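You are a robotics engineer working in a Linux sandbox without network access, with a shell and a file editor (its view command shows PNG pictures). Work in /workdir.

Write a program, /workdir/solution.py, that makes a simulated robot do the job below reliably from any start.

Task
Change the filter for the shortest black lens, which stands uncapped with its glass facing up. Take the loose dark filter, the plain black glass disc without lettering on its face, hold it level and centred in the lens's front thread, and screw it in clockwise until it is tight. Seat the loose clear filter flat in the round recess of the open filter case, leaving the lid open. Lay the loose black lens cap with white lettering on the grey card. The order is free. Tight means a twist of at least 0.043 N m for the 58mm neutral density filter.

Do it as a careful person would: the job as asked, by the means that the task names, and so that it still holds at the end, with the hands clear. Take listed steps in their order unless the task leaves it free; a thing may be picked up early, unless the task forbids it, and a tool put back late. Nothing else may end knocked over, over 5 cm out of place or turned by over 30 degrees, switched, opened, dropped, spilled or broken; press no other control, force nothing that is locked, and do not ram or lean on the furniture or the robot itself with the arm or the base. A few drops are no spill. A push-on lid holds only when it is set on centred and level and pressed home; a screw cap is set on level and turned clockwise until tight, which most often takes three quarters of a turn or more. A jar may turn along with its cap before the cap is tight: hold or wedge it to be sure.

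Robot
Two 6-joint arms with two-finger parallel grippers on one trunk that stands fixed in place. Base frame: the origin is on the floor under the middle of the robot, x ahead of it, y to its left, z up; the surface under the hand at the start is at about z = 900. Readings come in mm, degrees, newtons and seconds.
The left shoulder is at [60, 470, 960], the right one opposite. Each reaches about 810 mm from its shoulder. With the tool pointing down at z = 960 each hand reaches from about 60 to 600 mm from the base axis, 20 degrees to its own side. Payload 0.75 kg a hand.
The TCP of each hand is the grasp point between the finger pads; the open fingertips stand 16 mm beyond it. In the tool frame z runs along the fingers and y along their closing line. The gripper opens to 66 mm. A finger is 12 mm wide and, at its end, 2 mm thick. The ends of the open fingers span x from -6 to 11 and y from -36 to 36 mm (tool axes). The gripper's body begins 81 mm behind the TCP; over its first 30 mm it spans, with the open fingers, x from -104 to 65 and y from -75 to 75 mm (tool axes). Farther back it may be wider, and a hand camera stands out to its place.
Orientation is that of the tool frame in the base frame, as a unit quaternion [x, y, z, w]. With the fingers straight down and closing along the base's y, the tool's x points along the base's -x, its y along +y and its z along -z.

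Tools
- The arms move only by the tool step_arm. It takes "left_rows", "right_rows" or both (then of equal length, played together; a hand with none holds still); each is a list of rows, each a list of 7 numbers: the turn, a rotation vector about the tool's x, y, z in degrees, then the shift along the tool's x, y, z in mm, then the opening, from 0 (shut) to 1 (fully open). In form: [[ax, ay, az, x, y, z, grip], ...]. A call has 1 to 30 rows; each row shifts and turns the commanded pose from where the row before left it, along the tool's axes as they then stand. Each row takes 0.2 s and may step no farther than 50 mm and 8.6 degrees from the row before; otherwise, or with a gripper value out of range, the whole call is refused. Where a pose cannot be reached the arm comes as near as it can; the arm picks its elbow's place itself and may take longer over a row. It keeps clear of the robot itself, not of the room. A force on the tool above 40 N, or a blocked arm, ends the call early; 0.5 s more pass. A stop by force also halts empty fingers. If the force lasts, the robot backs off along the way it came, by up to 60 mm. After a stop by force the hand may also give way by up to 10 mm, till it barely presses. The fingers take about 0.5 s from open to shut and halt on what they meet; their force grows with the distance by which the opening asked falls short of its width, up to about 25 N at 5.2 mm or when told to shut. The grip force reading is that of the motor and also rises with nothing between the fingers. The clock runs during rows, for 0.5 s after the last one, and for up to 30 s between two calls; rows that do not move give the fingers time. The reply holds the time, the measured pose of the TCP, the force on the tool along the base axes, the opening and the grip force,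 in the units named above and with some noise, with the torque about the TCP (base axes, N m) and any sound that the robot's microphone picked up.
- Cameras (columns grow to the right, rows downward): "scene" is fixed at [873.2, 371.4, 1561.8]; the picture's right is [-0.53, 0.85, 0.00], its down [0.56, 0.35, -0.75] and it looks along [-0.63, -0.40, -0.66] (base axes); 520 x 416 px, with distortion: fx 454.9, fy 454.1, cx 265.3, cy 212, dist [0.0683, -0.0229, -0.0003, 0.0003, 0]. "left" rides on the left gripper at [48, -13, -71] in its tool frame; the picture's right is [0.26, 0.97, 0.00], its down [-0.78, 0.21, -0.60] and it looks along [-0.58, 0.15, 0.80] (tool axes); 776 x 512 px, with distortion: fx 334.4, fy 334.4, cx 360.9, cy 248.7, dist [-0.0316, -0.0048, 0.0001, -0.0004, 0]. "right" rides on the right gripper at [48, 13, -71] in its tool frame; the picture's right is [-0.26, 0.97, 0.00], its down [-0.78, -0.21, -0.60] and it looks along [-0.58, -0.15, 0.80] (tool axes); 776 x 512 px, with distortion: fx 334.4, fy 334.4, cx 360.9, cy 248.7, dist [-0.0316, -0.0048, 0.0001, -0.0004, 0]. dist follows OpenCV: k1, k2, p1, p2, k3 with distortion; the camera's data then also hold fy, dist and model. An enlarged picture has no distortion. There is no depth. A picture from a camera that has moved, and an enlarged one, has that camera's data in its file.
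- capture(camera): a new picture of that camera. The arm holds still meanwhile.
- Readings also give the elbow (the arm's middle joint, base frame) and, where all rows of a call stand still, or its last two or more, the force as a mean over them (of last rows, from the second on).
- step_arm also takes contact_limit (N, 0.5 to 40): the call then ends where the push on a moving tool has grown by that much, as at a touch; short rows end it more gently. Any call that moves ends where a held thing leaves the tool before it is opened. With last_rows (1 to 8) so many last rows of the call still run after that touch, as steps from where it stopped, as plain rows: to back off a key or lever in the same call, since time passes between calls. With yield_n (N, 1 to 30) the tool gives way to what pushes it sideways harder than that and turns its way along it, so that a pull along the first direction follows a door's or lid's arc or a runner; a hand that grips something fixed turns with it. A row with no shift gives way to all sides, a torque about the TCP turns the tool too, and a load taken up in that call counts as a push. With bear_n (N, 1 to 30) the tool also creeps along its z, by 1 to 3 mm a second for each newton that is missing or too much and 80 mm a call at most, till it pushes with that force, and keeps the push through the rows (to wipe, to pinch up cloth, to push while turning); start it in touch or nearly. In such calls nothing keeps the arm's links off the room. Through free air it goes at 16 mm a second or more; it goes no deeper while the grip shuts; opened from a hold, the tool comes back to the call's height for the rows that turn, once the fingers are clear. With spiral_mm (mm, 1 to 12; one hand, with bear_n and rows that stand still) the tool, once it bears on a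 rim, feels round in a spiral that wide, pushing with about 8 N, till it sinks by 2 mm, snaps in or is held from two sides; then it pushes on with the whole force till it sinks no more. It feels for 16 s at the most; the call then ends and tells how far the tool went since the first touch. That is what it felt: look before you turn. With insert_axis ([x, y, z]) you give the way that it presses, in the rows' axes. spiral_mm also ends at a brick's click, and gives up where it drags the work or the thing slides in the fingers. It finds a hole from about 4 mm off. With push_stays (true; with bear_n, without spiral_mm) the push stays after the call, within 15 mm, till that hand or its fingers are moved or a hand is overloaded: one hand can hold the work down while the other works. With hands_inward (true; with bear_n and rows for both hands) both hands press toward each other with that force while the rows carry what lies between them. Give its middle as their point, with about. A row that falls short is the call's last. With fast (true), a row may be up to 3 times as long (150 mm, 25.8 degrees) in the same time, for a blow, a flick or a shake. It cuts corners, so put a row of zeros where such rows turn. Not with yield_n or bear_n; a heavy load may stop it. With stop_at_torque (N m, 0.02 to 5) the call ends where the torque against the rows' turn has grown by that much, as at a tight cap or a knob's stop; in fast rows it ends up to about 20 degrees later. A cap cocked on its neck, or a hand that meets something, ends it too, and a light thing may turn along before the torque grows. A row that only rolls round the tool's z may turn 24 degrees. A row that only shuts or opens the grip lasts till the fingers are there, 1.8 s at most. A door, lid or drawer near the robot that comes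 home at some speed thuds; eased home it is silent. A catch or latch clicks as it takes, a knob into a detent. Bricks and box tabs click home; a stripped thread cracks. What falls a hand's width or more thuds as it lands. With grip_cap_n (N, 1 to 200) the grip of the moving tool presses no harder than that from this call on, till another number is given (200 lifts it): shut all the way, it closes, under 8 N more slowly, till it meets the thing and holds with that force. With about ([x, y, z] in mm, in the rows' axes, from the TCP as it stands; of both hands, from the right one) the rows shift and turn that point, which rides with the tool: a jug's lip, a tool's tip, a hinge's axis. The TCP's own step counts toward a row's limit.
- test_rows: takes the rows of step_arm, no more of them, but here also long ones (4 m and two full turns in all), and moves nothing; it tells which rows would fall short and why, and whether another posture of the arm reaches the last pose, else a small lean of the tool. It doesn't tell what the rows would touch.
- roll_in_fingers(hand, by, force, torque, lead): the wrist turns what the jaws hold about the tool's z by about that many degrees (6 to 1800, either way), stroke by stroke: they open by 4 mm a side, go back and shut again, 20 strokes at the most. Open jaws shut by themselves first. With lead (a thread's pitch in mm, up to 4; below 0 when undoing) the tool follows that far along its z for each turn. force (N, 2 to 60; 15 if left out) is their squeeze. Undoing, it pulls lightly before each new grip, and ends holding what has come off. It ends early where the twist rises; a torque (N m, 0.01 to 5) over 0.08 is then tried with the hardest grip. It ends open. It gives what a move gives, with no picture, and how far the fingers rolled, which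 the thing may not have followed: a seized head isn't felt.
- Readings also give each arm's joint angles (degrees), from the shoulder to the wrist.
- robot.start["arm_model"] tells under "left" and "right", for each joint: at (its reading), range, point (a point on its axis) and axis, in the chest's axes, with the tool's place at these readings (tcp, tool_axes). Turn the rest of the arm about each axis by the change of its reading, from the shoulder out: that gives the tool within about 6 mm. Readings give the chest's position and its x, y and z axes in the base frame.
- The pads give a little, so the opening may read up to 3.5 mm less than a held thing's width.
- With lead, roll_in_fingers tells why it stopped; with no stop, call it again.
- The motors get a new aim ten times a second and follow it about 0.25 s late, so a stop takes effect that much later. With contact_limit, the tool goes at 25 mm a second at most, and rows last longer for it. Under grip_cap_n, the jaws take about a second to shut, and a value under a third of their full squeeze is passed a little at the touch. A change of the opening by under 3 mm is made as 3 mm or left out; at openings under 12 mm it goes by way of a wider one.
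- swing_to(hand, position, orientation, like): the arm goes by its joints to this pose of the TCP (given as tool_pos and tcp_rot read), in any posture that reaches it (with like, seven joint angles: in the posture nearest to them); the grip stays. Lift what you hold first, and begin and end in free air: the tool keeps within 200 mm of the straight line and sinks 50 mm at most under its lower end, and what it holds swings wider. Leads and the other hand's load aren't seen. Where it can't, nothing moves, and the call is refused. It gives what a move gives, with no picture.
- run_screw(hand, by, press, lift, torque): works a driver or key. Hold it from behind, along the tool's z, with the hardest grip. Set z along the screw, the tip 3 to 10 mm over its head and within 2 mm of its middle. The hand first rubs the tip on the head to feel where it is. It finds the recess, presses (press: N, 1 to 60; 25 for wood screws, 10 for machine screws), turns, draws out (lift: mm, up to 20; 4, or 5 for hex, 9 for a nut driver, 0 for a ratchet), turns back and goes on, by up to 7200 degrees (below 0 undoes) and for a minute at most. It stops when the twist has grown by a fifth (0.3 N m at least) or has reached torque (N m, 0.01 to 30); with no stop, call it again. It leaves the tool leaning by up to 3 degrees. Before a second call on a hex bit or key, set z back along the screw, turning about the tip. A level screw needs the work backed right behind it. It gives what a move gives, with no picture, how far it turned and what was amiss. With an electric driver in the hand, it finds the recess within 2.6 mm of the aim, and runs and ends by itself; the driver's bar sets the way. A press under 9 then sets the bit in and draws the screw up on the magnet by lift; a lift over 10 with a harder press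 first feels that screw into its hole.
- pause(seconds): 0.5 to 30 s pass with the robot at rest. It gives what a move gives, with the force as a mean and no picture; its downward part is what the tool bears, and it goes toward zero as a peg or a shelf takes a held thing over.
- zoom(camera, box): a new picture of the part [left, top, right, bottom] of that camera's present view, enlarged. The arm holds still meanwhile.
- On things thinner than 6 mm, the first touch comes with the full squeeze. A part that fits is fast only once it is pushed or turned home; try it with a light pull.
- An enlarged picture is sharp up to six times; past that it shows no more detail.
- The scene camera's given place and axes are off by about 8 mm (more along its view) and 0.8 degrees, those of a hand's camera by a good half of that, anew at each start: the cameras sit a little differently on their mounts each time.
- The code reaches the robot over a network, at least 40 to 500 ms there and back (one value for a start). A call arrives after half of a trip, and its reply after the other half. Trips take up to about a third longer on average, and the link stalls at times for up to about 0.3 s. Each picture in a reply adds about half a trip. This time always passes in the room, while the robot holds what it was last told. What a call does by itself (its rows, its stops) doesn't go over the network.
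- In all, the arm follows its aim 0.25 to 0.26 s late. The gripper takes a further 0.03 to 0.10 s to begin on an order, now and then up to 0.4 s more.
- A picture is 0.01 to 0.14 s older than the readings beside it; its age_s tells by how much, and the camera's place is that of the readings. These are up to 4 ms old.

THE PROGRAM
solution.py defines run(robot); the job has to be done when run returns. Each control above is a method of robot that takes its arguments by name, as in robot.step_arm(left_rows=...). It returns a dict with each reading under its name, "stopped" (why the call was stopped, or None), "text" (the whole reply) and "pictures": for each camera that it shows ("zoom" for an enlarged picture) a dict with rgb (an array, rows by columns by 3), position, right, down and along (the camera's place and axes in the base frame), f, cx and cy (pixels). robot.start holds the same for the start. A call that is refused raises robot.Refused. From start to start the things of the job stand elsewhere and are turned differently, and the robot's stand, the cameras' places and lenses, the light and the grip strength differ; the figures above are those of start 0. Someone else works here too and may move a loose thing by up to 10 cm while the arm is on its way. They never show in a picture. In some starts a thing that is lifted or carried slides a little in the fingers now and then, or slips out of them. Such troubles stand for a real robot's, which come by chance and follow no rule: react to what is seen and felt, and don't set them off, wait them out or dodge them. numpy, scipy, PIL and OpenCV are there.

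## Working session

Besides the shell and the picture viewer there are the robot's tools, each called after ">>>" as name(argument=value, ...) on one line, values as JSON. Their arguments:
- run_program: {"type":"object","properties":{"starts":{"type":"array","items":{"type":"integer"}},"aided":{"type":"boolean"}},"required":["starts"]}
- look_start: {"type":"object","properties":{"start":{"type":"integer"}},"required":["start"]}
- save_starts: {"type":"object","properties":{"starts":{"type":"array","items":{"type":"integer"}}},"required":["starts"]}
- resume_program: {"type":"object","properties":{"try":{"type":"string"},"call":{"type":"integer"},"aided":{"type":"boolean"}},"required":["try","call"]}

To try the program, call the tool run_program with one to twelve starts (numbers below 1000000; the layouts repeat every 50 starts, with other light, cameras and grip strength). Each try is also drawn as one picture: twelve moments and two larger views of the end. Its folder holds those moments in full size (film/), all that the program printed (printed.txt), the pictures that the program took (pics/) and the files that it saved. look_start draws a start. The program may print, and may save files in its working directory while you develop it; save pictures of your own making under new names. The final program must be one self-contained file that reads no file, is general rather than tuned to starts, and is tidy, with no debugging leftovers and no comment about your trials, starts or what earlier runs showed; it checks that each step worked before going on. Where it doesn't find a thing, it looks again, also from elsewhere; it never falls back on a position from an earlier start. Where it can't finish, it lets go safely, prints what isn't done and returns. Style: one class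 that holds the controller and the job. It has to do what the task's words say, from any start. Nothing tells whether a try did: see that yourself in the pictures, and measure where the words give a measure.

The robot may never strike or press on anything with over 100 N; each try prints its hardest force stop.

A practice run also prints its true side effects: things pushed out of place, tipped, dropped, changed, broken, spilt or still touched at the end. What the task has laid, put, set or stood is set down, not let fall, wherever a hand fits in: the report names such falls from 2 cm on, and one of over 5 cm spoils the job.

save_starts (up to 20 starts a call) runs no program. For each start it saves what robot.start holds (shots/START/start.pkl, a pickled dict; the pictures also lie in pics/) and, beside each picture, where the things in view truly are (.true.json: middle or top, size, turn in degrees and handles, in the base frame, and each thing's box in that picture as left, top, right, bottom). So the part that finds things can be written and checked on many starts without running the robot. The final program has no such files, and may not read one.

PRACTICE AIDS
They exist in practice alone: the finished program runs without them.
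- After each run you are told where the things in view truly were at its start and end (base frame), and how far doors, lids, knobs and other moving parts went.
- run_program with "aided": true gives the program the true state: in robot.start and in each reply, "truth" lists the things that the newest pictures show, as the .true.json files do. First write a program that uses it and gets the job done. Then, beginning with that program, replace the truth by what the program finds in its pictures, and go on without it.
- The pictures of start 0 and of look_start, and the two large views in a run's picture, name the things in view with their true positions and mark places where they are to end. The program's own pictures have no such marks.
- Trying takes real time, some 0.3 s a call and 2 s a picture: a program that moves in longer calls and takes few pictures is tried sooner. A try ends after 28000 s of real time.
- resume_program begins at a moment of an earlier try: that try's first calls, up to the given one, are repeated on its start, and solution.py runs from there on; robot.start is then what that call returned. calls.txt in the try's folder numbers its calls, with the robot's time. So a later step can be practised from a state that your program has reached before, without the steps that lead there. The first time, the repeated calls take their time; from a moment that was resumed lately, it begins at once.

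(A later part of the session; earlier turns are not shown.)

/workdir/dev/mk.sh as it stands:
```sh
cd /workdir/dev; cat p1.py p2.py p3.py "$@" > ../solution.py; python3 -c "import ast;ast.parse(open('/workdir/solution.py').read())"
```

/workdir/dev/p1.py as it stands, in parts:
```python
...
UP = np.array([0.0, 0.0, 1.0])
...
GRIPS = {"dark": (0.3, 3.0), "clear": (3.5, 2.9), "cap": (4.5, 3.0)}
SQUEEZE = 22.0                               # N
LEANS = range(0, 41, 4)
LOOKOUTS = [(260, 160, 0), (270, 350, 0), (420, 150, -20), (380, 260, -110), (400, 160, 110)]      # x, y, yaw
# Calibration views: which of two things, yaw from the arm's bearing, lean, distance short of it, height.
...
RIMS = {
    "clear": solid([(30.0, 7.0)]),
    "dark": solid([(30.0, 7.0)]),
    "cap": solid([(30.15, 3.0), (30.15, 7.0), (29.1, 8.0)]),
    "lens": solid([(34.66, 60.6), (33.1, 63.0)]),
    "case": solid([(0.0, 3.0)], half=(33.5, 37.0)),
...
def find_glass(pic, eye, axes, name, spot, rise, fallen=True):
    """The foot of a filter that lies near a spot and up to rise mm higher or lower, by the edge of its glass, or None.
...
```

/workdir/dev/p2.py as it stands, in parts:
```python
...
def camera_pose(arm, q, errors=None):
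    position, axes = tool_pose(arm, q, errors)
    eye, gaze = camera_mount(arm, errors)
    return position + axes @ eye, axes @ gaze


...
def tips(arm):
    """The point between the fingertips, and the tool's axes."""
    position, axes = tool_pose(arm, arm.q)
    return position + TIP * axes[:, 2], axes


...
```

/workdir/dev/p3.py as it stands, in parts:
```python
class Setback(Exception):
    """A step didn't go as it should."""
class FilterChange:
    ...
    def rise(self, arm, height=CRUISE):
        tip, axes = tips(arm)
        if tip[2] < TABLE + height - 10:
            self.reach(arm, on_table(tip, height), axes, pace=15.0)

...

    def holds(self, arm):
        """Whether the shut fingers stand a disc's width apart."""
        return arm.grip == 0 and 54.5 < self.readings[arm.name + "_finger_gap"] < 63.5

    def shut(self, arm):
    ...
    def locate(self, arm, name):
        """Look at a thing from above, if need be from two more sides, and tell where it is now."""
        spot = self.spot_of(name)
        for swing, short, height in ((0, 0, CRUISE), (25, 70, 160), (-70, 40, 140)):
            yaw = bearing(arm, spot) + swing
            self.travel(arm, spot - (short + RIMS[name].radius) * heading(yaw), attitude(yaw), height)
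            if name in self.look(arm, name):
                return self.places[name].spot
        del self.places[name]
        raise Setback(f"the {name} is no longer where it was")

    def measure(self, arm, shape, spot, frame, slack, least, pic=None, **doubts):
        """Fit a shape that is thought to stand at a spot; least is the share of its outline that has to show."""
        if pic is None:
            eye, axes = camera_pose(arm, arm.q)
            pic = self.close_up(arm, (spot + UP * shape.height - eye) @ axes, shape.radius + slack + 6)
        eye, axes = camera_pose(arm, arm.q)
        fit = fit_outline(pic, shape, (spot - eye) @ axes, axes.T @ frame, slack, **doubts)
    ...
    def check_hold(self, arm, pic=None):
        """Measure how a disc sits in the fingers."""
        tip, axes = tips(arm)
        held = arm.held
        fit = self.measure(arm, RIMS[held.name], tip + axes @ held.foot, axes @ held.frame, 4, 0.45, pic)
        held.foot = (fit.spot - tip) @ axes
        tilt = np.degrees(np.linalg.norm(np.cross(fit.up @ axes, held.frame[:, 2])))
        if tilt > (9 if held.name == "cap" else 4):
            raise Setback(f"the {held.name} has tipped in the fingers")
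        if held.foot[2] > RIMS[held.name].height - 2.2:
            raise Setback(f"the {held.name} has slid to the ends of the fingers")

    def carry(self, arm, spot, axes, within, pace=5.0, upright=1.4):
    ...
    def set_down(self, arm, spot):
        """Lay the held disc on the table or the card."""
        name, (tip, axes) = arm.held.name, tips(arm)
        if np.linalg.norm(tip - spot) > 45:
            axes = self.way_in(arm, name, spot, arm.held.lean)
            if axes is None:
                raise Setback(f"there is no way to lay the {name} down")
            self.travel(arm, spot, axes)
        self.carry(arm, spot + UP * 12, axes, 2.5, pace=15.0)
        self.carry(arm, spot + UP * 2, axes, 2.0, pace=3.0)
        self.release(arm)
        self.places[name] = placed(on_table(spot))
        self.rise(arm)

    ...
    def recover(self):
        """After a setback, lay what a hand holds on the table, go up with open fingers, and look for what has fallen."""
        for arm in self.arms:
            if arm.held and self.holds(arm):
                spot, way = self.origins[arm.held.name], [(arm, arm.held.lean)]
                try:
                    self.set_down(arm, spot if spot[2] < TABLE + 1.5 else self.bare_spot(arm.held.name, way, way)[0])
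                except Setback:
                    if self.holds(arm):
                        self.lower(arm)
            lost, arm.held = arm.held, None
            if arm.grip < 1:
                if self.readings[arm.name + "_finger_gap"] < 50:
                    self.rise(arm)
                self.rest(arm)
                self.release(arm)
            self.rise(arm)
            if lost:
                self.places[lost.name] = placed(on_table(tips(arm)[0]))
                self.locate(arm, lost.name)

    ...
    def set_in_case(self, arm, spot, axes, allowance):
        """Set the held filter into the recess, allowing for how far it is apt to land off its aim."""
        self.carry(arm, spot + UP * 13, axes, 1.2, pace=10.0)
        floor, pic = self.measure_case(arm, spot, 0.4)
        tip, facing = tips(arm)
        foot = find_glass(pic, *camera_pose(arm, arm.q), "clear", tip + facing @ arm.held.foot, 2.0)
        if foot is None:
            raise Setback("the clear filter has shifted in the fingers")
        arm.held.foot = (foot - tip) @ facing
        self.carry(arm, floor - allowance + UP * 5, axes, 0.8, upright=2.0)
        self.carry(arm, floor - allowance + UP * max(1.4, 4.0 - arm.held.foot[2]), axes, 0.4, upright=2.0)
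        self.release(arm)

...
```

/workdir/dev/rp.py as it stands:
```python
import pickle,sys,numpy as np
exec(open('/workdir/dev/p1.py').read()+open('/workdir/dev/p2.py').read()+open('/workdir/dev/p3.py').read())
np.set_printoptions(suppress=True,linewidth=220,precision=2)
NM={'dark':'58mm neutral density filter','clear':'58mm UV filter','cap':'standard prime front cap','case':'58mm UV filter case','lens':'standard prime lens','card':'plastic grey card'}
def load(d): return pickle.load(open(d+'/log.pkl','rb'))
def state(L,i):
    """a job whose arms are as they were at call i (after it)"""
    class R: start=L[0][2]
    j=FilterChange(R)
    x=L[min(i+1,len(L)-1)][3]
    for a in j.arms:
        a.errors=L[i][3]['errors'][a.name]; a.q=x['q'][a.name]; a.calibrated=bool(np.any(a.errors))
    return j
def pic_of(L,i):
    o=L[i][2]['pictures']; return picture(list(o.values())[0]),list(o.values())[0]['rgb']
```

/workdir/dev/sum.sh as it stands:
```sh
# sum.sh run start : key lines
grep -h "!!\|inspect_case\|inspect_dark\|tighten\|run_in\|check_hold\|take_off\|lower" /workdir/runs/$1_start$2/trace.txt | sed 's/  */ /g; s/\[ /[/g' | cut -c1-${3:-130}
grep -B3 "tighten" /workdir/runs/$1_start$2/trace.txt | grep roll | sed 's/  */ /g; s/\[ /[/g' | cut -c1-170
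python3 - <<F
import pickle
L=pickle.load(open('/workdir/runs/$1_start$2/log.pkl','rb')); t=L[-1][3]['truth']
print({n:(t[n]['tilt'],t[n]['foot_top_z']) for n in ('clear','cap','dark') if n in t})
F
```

```bash
cd /workdir; python3 - <<'E'
p=open('dev/p3.py').read()
def rep(a,b):
    global p
    assert p.count(a)==1,a
    p=p.replace(a,b)
rep('''    def holds(self, arm):
        """Whether the shut fingers stand a disc's width apart."""
        return arm.grip == 0 and 54.5 < self.readings[arm.name + "_finger_gap"] < 63.5
''','''    def gap(self, arm):
        return self.readings[arm.name + "_finger_gap"]

    def holds(self, arm):
        """Whether the shut fingers stand a disc's width apart."""
        return arm.grip == 0 and 54.5 < self.gap(arm) < 63.5
''')
rep('''        del self.places[name]
        self.rise(arm, 30)
        self.check_hold(arm)
''','''        del self.places[name]
        width = self.gap(arm)
        self.rise(arm, 30)
        self.check_hold(arm)
        if self.gap(arm) > width - SLID:
            self.rise(arm)
        if self.gap(arm) <= width - SLID:
            raise Setback(f"the {name} has slid to the ends of the fingers")
''')
rep('''        if held.foot[2] > RIMS[held.name].height - 2.2:
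            raise Setback(f"the {held.name} has slid to the ends of the fingers")
''','')
rep('if np.linalg.norm(tip - spot) > 45:','if np.linalg.norm((tip - spot)[:2]) > 45:')
rep('if self.readings[arm.name + "_finger_gap"] < 50:','if self.gap(arm) < 50:')
rep('"clear", tip + facing @ arm.held.foot, 2.0)','"clear", tip + facing @ arm.held.foot - UP, 3.0, fallen=False)')
open('dev/p3.py','w').write(p)
p=open('dev/p1.py').read()
rep('''SQUEEZE = 22.0                               # N
''','''SQUEEZE = 22.0                               # N
SLID = 1.3                                   # the fingers close by this much on a disc that is about to leave them
''')
open('dev/p1.py','w').write(p)
E
cat > dev/g3.py <<'E'
exec(open('/workdir/dev/rp.py').read())
import glob,time,re
from multiprocessing import Pool
def one(d):
    L=load(d); out=[]
    for l in open(d+'/trace.txt'):
        m=re.match(r' *(\d+) t *\d+ +measure (\w+) dark \[([^\]]*)\] \[0\]',l)
        if not m: continue
        i=int(m[1]); g=np.array(m[3].split(),float)
        j=state(L,i); arm=[a for a in j.arms if a.name==m[2]][0]; pic,_=pic_of(L,i); tip,A=tips(arm); s='%s %d'%(d[5:],i)
        for slack,dz in ((4,0),(6,0),(6,1)):
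            try:
                f=j.measure(arm,RIMS['dark'],g-dz*UP,np.eye(3),slack,0.3,pic); s+=' | %s %s %.2f'%((f.spot-tip)@A,np.degrees(f.up[:2]).round(1),f.share)
            except Setback: s+=' | none'
        eye,ax=camera_pose(arm,arm.q); n=find_glass(pic,eye,ax,'dark',g-UP,3.0,False); s+=' | glass %s'%(None if n is None else (n-tip)@A)
        out.append(s)
    return out
with Pool(2) as p: R=sum(p.map(one,sorted(glob.glob('runs/03[0145]_start*'))),[])
print('\n'.join(r for r in R if r))
E
python3 dev/g3.py | sed 's/  */ /g; s/\[ /[/g'
```

```text
030_start2 305 | [0.13 -0.01 2.57] [0.3 0.2] 0.81 | [0.13 -0.01 2.57] [0.3 0.2] 0.81 | [0.13 -0.01 2.57] [0.3 0.2] 0.81 | glass [0.1 0.17 2.69]
030_start28 255 | [3.08 -0.07 4.88] [-0.2 -0. ] 0.79 | [3.08 -0.07 4.88] [-0.2 -0. ] 0.79 | [3.08 -0.07 4.88] [-0.2 -0. ] 0.79 | glass [3.02 -0.06 5.2 ]
030_start31 231 | [-0.25 -0.08 2.11] [0. 0.3] 0.85 | [-0.25 -0.08 2.11] [0. 0.3] 0.84 | [-0.26 -0.08 2.11] [0. 0.3] 0.85 | glass [-0.46 -0.08 2.57]
030_start7 266 | [0.95 -0.08 3.48] [0.8 0.3] 0.81 | [0.95 -0.08 3.48] [0.8 0.3] 0.81 | [0.95 -0.08 3.48] [0.8 0.3] 0.81 | glass [1. -0.05 3.31]
031_start1 258 | [-0.29 -0.25 4.08] [0.9 -2.8] 0.67 | [-0.3 -0.25 4.09] [0.9 -2.8] 0.67 | [-0.3 -0.25 4.09] [0.9 -2.8] 0.67 | glass [-0.04 -0.03 3.42]
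031_start10 506 | [0.71 -0.62 3.91] [-0.5 1.7] 0.79 | [0.71 -0.63 3.92] [-0.5 1.7] 0.79 | [0.71 -0.62 3.91] [-0.5 1.7] 0.79 | glass [0.49 -0.18 4.3 ]
031_start11 240 | [0.76 0.04 2.27] [-0.1 -0. ] 0.82 | [0.76 0.05 2.27] [-0.1 -0. ] 0.82 | [0.76 0.05 2.27] [-0.1 -0. ] 0.82 | glass [0.65 0.19 2.57]
031_start12 226 | [0.24 -0.03 2.8 ] [0.1 0.2] 0.79 | [0.24 -0.03 2.8 ] [0.1 0.2] 0.79 | [0.24 -0.03 2.8 ] [0.1 0.2] 0.79 | glass [0.11 0.04 3.07]
031_start3 231 | [-0.26 -0.02 2.19] [-0.4 -0.9] 0.83 | [-0.26 -0.02 2.19] [-0.4 -0.9] 0.83 | [-0.26 -0.02 2.19] [-0.4 -0.9] 0.82 | glass [-0.29 -0.24 2.84]
031_start4 202 | [-1.12 -0.01 3.15] [0.5 0. ] 0.75 | [-1.13 -0.01 3.15] [0.5 0. ] 0.75 | [-1.13 -0.01 3.15] [0.5 0. ] 0.75 | glass [-1.02 0.06 3.22]
031_start47 202 | [0.21 -0.04 3.53] [0.4 0.5] 0.77 | [0.21 -0.04 3.53] [0.4 0.5] 0.77 | [0.21 -0.04 3.53] [0.4 0.5] 0.77 | glass [0.11 0.09 3.7 ]
031_start6 252 | [0.04 -0.04 2.98] [0. 0.3] 0.81 | [0.04 -0.04 2.98] [0. 0.3] 0.81 | [0.04 -0.04 2.98] [0. 0.3] 0.81 | glass [0.01 0.08 3.1 ]
031_start8 279 | [0.05 -0.15 4.6 ] [-0.3 -4.4] 0.68 | [0.04 -0.15 4.61] [-0.3 -4.4] 0.68 | [0.05 -0.15 4.6 ] [-0.3 -4.4] 0.68 | glass [0.1 -0.28 5.06]
031_start9 282 | [-0.01 0.01 2.97] [0.1 -0.1] 0.81 | [-0.01 0.01 2.97] [0.1 -0.1] 0.81 | [-0.01 0.01 2.97] [0.1 -0.1] 0.81 | glass [-0.03 0.04 3.09]
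034_start18 422 | [-2.7 -0.03 4.08] [-3.3 -1.2] 0.80 | [-2.7 -0.03 4.09] [-3.3 -1.2] 0.80 | [-2.7 -0.03 4.09] [-3.3 -1.2] 0.80 | glass None
034_start19 1078 | [-1. 0.07 3.26] [-0.5 -1.3] 0.81 | [-1. 0.07 3.26] [-0.5 -1.3] 0.81 | [-1. 0.07 3.26] [-0.5 -1.3] 0.81 | glass [-0.98 -0.29 3.9 ]
034_start20 435 | [-0.53 0.03 3.22] [0.5 -0.3] 0.82 | [-0.53 0.03 3.22] [0.5 -0.3] 0.82 | [-0.53 0.03 3.22] [0.5 -0.3] 0.82 | glass [-0.39 -0.04 3.06]
034_start21 399 | [0.52 0. 3.27] [0.2 -0. ] 0.86 | [0.52 0. 3.27] [0.2 -0. ] 0.85 | [0.52 0. 3.27] [0.2 -0. ] 0.86 | glass [0.66 0.05 3.13]
035_start10 258 | [0.52 -0.6 4.19] [-0.4 1. ] 0.81 | [0.52 -0.6 4.19] [-0.4 1. ] 0.81 | [0.52 -0.6 4.19] [-0.4 1. ] 0.81 | glass [0.27 -0.24 4.62]
035_start22 278 | [-1.66 -0.02 3.71] [-0.9 -0.9] 0.86 | [-1.66 -0.02 3.71] [-0.9 -0.9] 0.86 | [-1.66 -0.03 3.71] [-0.9 -0.9] 0.86 | glass [-1.75 -0.04 4.8 ]
035_start23 327 | [-1.15 -0.25 5.03] [-0.4 -0.2] 0.79 | [-1.15 -0.25 5.04] [-0.4 -0.2] 0.79 | [-1.15 -0.25 5.04] [-0.4 -0.2] 0.80 | glass [-1.27 -0.34 5.57]
035_start23 372 | [-0.27 -0.2 5.33] [-0.4 -0.5] 0.80 | [-0.27 -0.2 5.33] [-0.4 -0.5] 0.80 | [-0.27 -0.2 5.33] [-0.4 -0.5] 0.80 | glass [-0.22 -0.5 5.84]
035_start23 415 | [-3.32 -0.2 5.56] [0.2 -0.8] 0.81 | [-3.32 -0.2 5.57] [0.2 -0.8] 0.81 | [-3.32 -0.2 5.57] [0.2 -0.8] 0.81 | glass [-3.02 -0.49 5.65]
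035_start23 455 | [-0.08 -0.06 2.36] [-3.1 -1.4] 0.86 | [-0.08 -0.06 2.35] [-3.1 -1.4] 0.86 | [-0.08 -0.06 2.35] [-3.1 -1.4] 0.86 | glass [-0.39 -0.26 4.37]
035_start24 261 | [0.07 0. 1.73] [0.4 -1.1] 0.78 | [0.07 0. 1.73] [0.4 -1.1] 0.77 | [0.07 0. 1.73] [0.4 -1.1] 0.78 | glass [0.19 -0.34 2.38]
035_start25 198 | [-0.09 -0.02 2.8 ] [0.1 -0.3] 0.81 | [-0.09 -0.02 2.8 ] [0.1 -0.3] 0.81 | [-0.09 -0.02 2.8 ] [0.1 -0.3] 0.81 | glass [-0.06 0.06 2.95]
035_start26 277 | [-0. -0. 2.6] [-0.5 -1.1] 0.82 | [-0. -0. 2.6] [-0.5 -1.1] 0.82 | [-0. -0. 2.6] [-0.5 -1.1] 0.82 | glass [0.11 -0.26 3.65]
035_start27 187 | [0.02 0.01 2.49] [-0.2 -0.8] 0.86 | [0.02 0.01 2.49] [-0.2 -0.8] 0.86 | [0.02 0.01 2.49] [-0.2 -0.8] 0.86 | glass [0.05 -0.23 2.99]
035_start29 266 | [-0.06 0.01 2.27] [0.7 0.2] 0.82 | [-0.06 0.01 2.27] [0.7 0.2] 0.82 | [-0.06 0.01 2.27] [0.7 0.2] 0.82 | glass [-0.07 0.05 2.16]
```

```bash
cd /workdir; sed -i 's/axes @ held.frame, 4, 0.45, pic)/axes @ held.frame, 6, 0.45, pic)/' dev/p3.py; grep -n "held.frame, 6" dev/p3.py; sh dev/mk.sh spy.py; for s in 10 24 25 26 27 29; do echo == $s; cat runs/035_start$s/printed.txt; sh dev/sum.sh 035 $s 110 | grep -v check_hold; done
```

```text
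379:        fit = self.measure(arm, RIMS[held.name], tip + axes @ held.foot, axes @ held.frame, 6, 0.45, pic)
== 10
224 t 338 inspect_case left [490. 310.8 900. ] [8] -> [0.4 -0.3 -0. ] [0.4 0.1 -0. ] 
268 t 422 run_in right [4] -> 329.4576617163353
276 t 440 inspect_dark right [1] -> [0.1 -0. -0.9] 
285 t 462 run_in right [4] -> 640.618218750511
292 t 479 inspect_dark right [1] -> [0.1 -0.1 -1.5] 
305 t 496 run_in right [4] -> 699.6142048896493
310 t 502 inspect_dark right [1] -> [0. -0. -1.9] 
320 t 516 tighten right [7] -> True 738.8167674651046
325 t 521 inspect_dark right [1] -> [0.1 0. -1.8] 
317 t 512 roll right 10 4 [1] -> 9.97 tip [419.5 -120. 966.2] tilt [-0.1 0. ] q5 -135 gap 58.8 Fz 3.0 tw 0.143 lens[426, -122]/-100/0/908 dark[426, -122]/20/0/961
318 t 514 roll right 10 4 [1] -> 9.739 tip [419.9 -119.5 966.2] tilt [0. 0.1] q5 -126 gap 58.8 Fz 8.0 tw 0.204 lens[427, -122]/-110/0/908 dark[427, -122]/10/0/961
{'clear': (0, [903.0, 910.0]), 'cap': (0, [902.0, 910.0]), 'dark': (0, [962.0, 969.0])}
== 24
Trying to lay the cap on the card: a thing isn't where it was expected
101 t 202 measure right cap [398.9 -211.1 900. ] [1] -> !! a thing isn't where it was expected 
101 t 202 pick right cap 0 [10] -> !! a thing isn't where it was expected 
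101 t 202 fetch cap left 20 left 24 left 28 [10] -> !! a thing isn't where it was expected 
101 t 202 lay_cap [15] -> !! a thing isn't where it was expected 
219 t 436 inspect_case left [437.6 390.1 900. ] [8] -> [0.2 -0. 0. ] [0.1 0.3 0. ] 
271 t 541 inspect_dark right [1] -> [-0. -0.1 -1. ] 
276 t 551 run_in right [9] -> 329.42605228085534
283 t 571 inspect_dark right [1] -> [0. -0. -1.2] 
291 t 591 run_in right [4] -> 658.8890225768366
298 t 611 inspect_dark right [1] -> [0. 0. -2.1] 
315 t 639 tighten right [14] -> True 757.0653376106262
320 t 648 inspect_dark right [1] -> [0. 0. -2.1] 
312 t 635 roll right 10 4 [1] -> 9.963 tip [361.5 -47.3 966.3] tilt [-0.3 -0.3] q5 -76 gap 58.4 Fz 18.0 tw 0.207 lens[359, -43]/-118/0/908 dark[359, -43]/2/0/961
313 t 636 roll right 10 4 [1] -> 9.796 tip [361.4 -47.2 966.3] tilt [-0.3 -0.2] q5 -66 gap 58.4 Fz 14.1 tw 0.149 lens[359, -43]/-128/0/908 dark[359, -43]/-8/0/961
{'clear': (0, [903.0, 910.0]), 'cap': (0, [902.0, 910.0]), 'dark': (0, [962.0, 969.0])}
== 25
161 t 254 inspect_case left [484.8 390.3 900. ] [8] -> [0. -0.4 -0. ] [-0. -0.1 -0. ] 
206 t 341 run_in right [4] -> 329.5277216997588
213 t 359 inspect_dark right [1] -> [0.1 -0.1 -0.7] 
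220 t 376 run_in right [4] -> 659.0287175543917
227 t 394 inspect_dark right [1] -> [0.1 -0.1 -1.7] 
243 t 415 tighten right [13] -> True 748.026938498711
248 t 422 inspect_dark right [1] -> [0.1 -0. -2.2] 
240 t 411 roll right 10 4 [1] -> 9.53 tip [378. -64.7 966.4] tilt [-0.1 0.1] q5 -85 gap 59.0 Fz 13.4 tw 0.126 lens[379, -71]/-94/0/908 dark[379, -71]/17/0/961
241 t 412 roll right 10 4 [1] -> 9.857 tip [377.8 -64.7 966.4] tilt [-0.1 0.1] q5 -75 gap 59.0 Fz 11.0 tw 0.141 lens[379, -70]/-103/0/908 dark[379, -70]/7/0/961
{'clear': (0, [903.0, 910.0]), 'cap': (0, [902.0, 910.0]), 'dark': (0, [962.0, 969.0])}
== 26
190 t 363 inspect_case left [333.5 348.3 900. ] [8] -> [0.8 -0.9 -0. ] [0.8 -0.9 0. ] 
215 t 407 inspect_case left [333.5 348.3 900. ] [8] -> [-0. 0.5 0. ] [-0. 0.9 -0. ] 
241 t 451 inspect_case left [333.5 348.3 900. ] [8] -> [-0.2 -0.1 -0. ] [-0.2 0.2 0. ] 
287 t 547 inspect_dark right [1] -> [-0.1 0. -0.7] 
292 t 556 run_in right [9] -> 174.70082151302017
298 t 569 inspect_dark right [1] -> [0. 0. -1.] 
305 t 590 run_in right [4] -> 430.9918221409498
311 t 606 inspect_dark right [1] -> [0. 0. -1.4] 
321 t 631 run_in right [4] -> 699.6132938567389
327 t 647 inspect_dark right [1] -> [0. 0. -2.] 
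344 t 673 tighten right [9] -> True 758.9422451401242
349 t 680 inspect_dark right [1] -> [0. 0. -1.8] 
341 t 669 roll right 10 4 [1] -> 10.32 tip [353.3 -43.3 966. ] tilt [-0.2 -0.1] q5 -115 gap 57.0 Fz 2.1 tw 0.133 lens[359, -48]/-122/0/908 dark[359, -48]/-6/0/961
342 t 670 roll right 10 4 [1] -> 9.765 tip [353.3 -43.1 965.9] tilt [-0.1 -0. ] q5 -105 gap 57.0 Fz 5.8 tw 0.186 lens[359, -48]/-132/0/908 dark[359, -48]/-15/0/961
{'clear': (0, [903.0, 910.0]), 'cap': (0, [902.0, 910.0]), 'dark': (0, [962.0, 969.0])}
== 27
153 t 251 inspect_case left [442.8 379.4 900. ] [8] -> [0.6 0.2 0. ] [0.5 0.5 0. ] 
195 t 330 inspect_dark right [1] -> [0.1 0.1 -1. ] 
200 t 338 run_in right [9] -> 329.6765399738009
207 t 355 inspect_dark right [1] -> [0. 0. -1.1] 
216 t 378 run_in right [4] -> 659.3221247381957
223 t 396 inspect_dark right [1] -> [-0. -0. -1.9] 
247 t 426 tighten right [18] -> True 788.278774516273
252 t 435 inspect_dark right [1] -> [-0.1 -0. -2.3] 
243 t 421 roll right 10 4 [1] -> 10.37 tip [367. -51.4 966.3] tilt [0. -0.1] q5 -45 gap 59.1 Fz 9.3 tw 0.127 lens[362, -45]/-134/0/908 dark[362, -45]/-33/0/961
245 t 423 roll right 10 4 [1] -> 9.351 tip [367. -51.4 966.2] tilt [0. -0.1] q5 -35 gap 59.1 Fz 13.9 tw 0.217 lens[362, -45]/-144/0/908 dark[362, -45]/-43/0/961
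{'clear': (0, [903.0, 910.0]), 'cap': (0, [902.0, 910.0]), 'dark': (0, [962.0, 969.0])}
== 29
205 t 366 inspect_case left [469.6 278.6 900. ] [8] -> [0.9 0.3 0. ] [0.9 0.2 0. ] 
231 t 408 inspect_case left [469.6 278.6 900. ] [8] -> [-0. 0. 0.] [0.1 0.2 0. ] 
278 t 499 run_in right [4] -> 329.60206088914606
285 t 518 inspect_dark right [1] -> [0. -0. -0.9] 
294 t 537 run_in right [4] -> 658.9986813948573
301 t 556 inspect_dark right [1] -> [0. -0. -1.9] 
319 t 582 tighten right [14] -> True 758.0110246805502
324 t 590 inspect_dark right [1] -> [0. 0. -1.9] 
316 t 578 roll right 10 4 [1] -> 10.07 tip [375.4 -111.7 963.7] tilt [0. 0.3] q5 -75 gap 59.2 Fz 10.3 tw 0.139 lens[379, -119]/-104/0/908 dark[379, -119]/0/0/961
317 t 579 roll right 10 4 [1] -> 9.827 tip [375. -111.8 963.7] tilt [-0. 0.2] q5 -66 gap 59.2 Fz 10.7 tw 0.162 lens[379, -119]/-113/0/908 dark[379, -119]/-10/0/961
{'clear': (0, [903.0, 910.0]), 'cap': (0, [902.0, 910.0]), 'dark': (0, [962.0, 969.0])}
```

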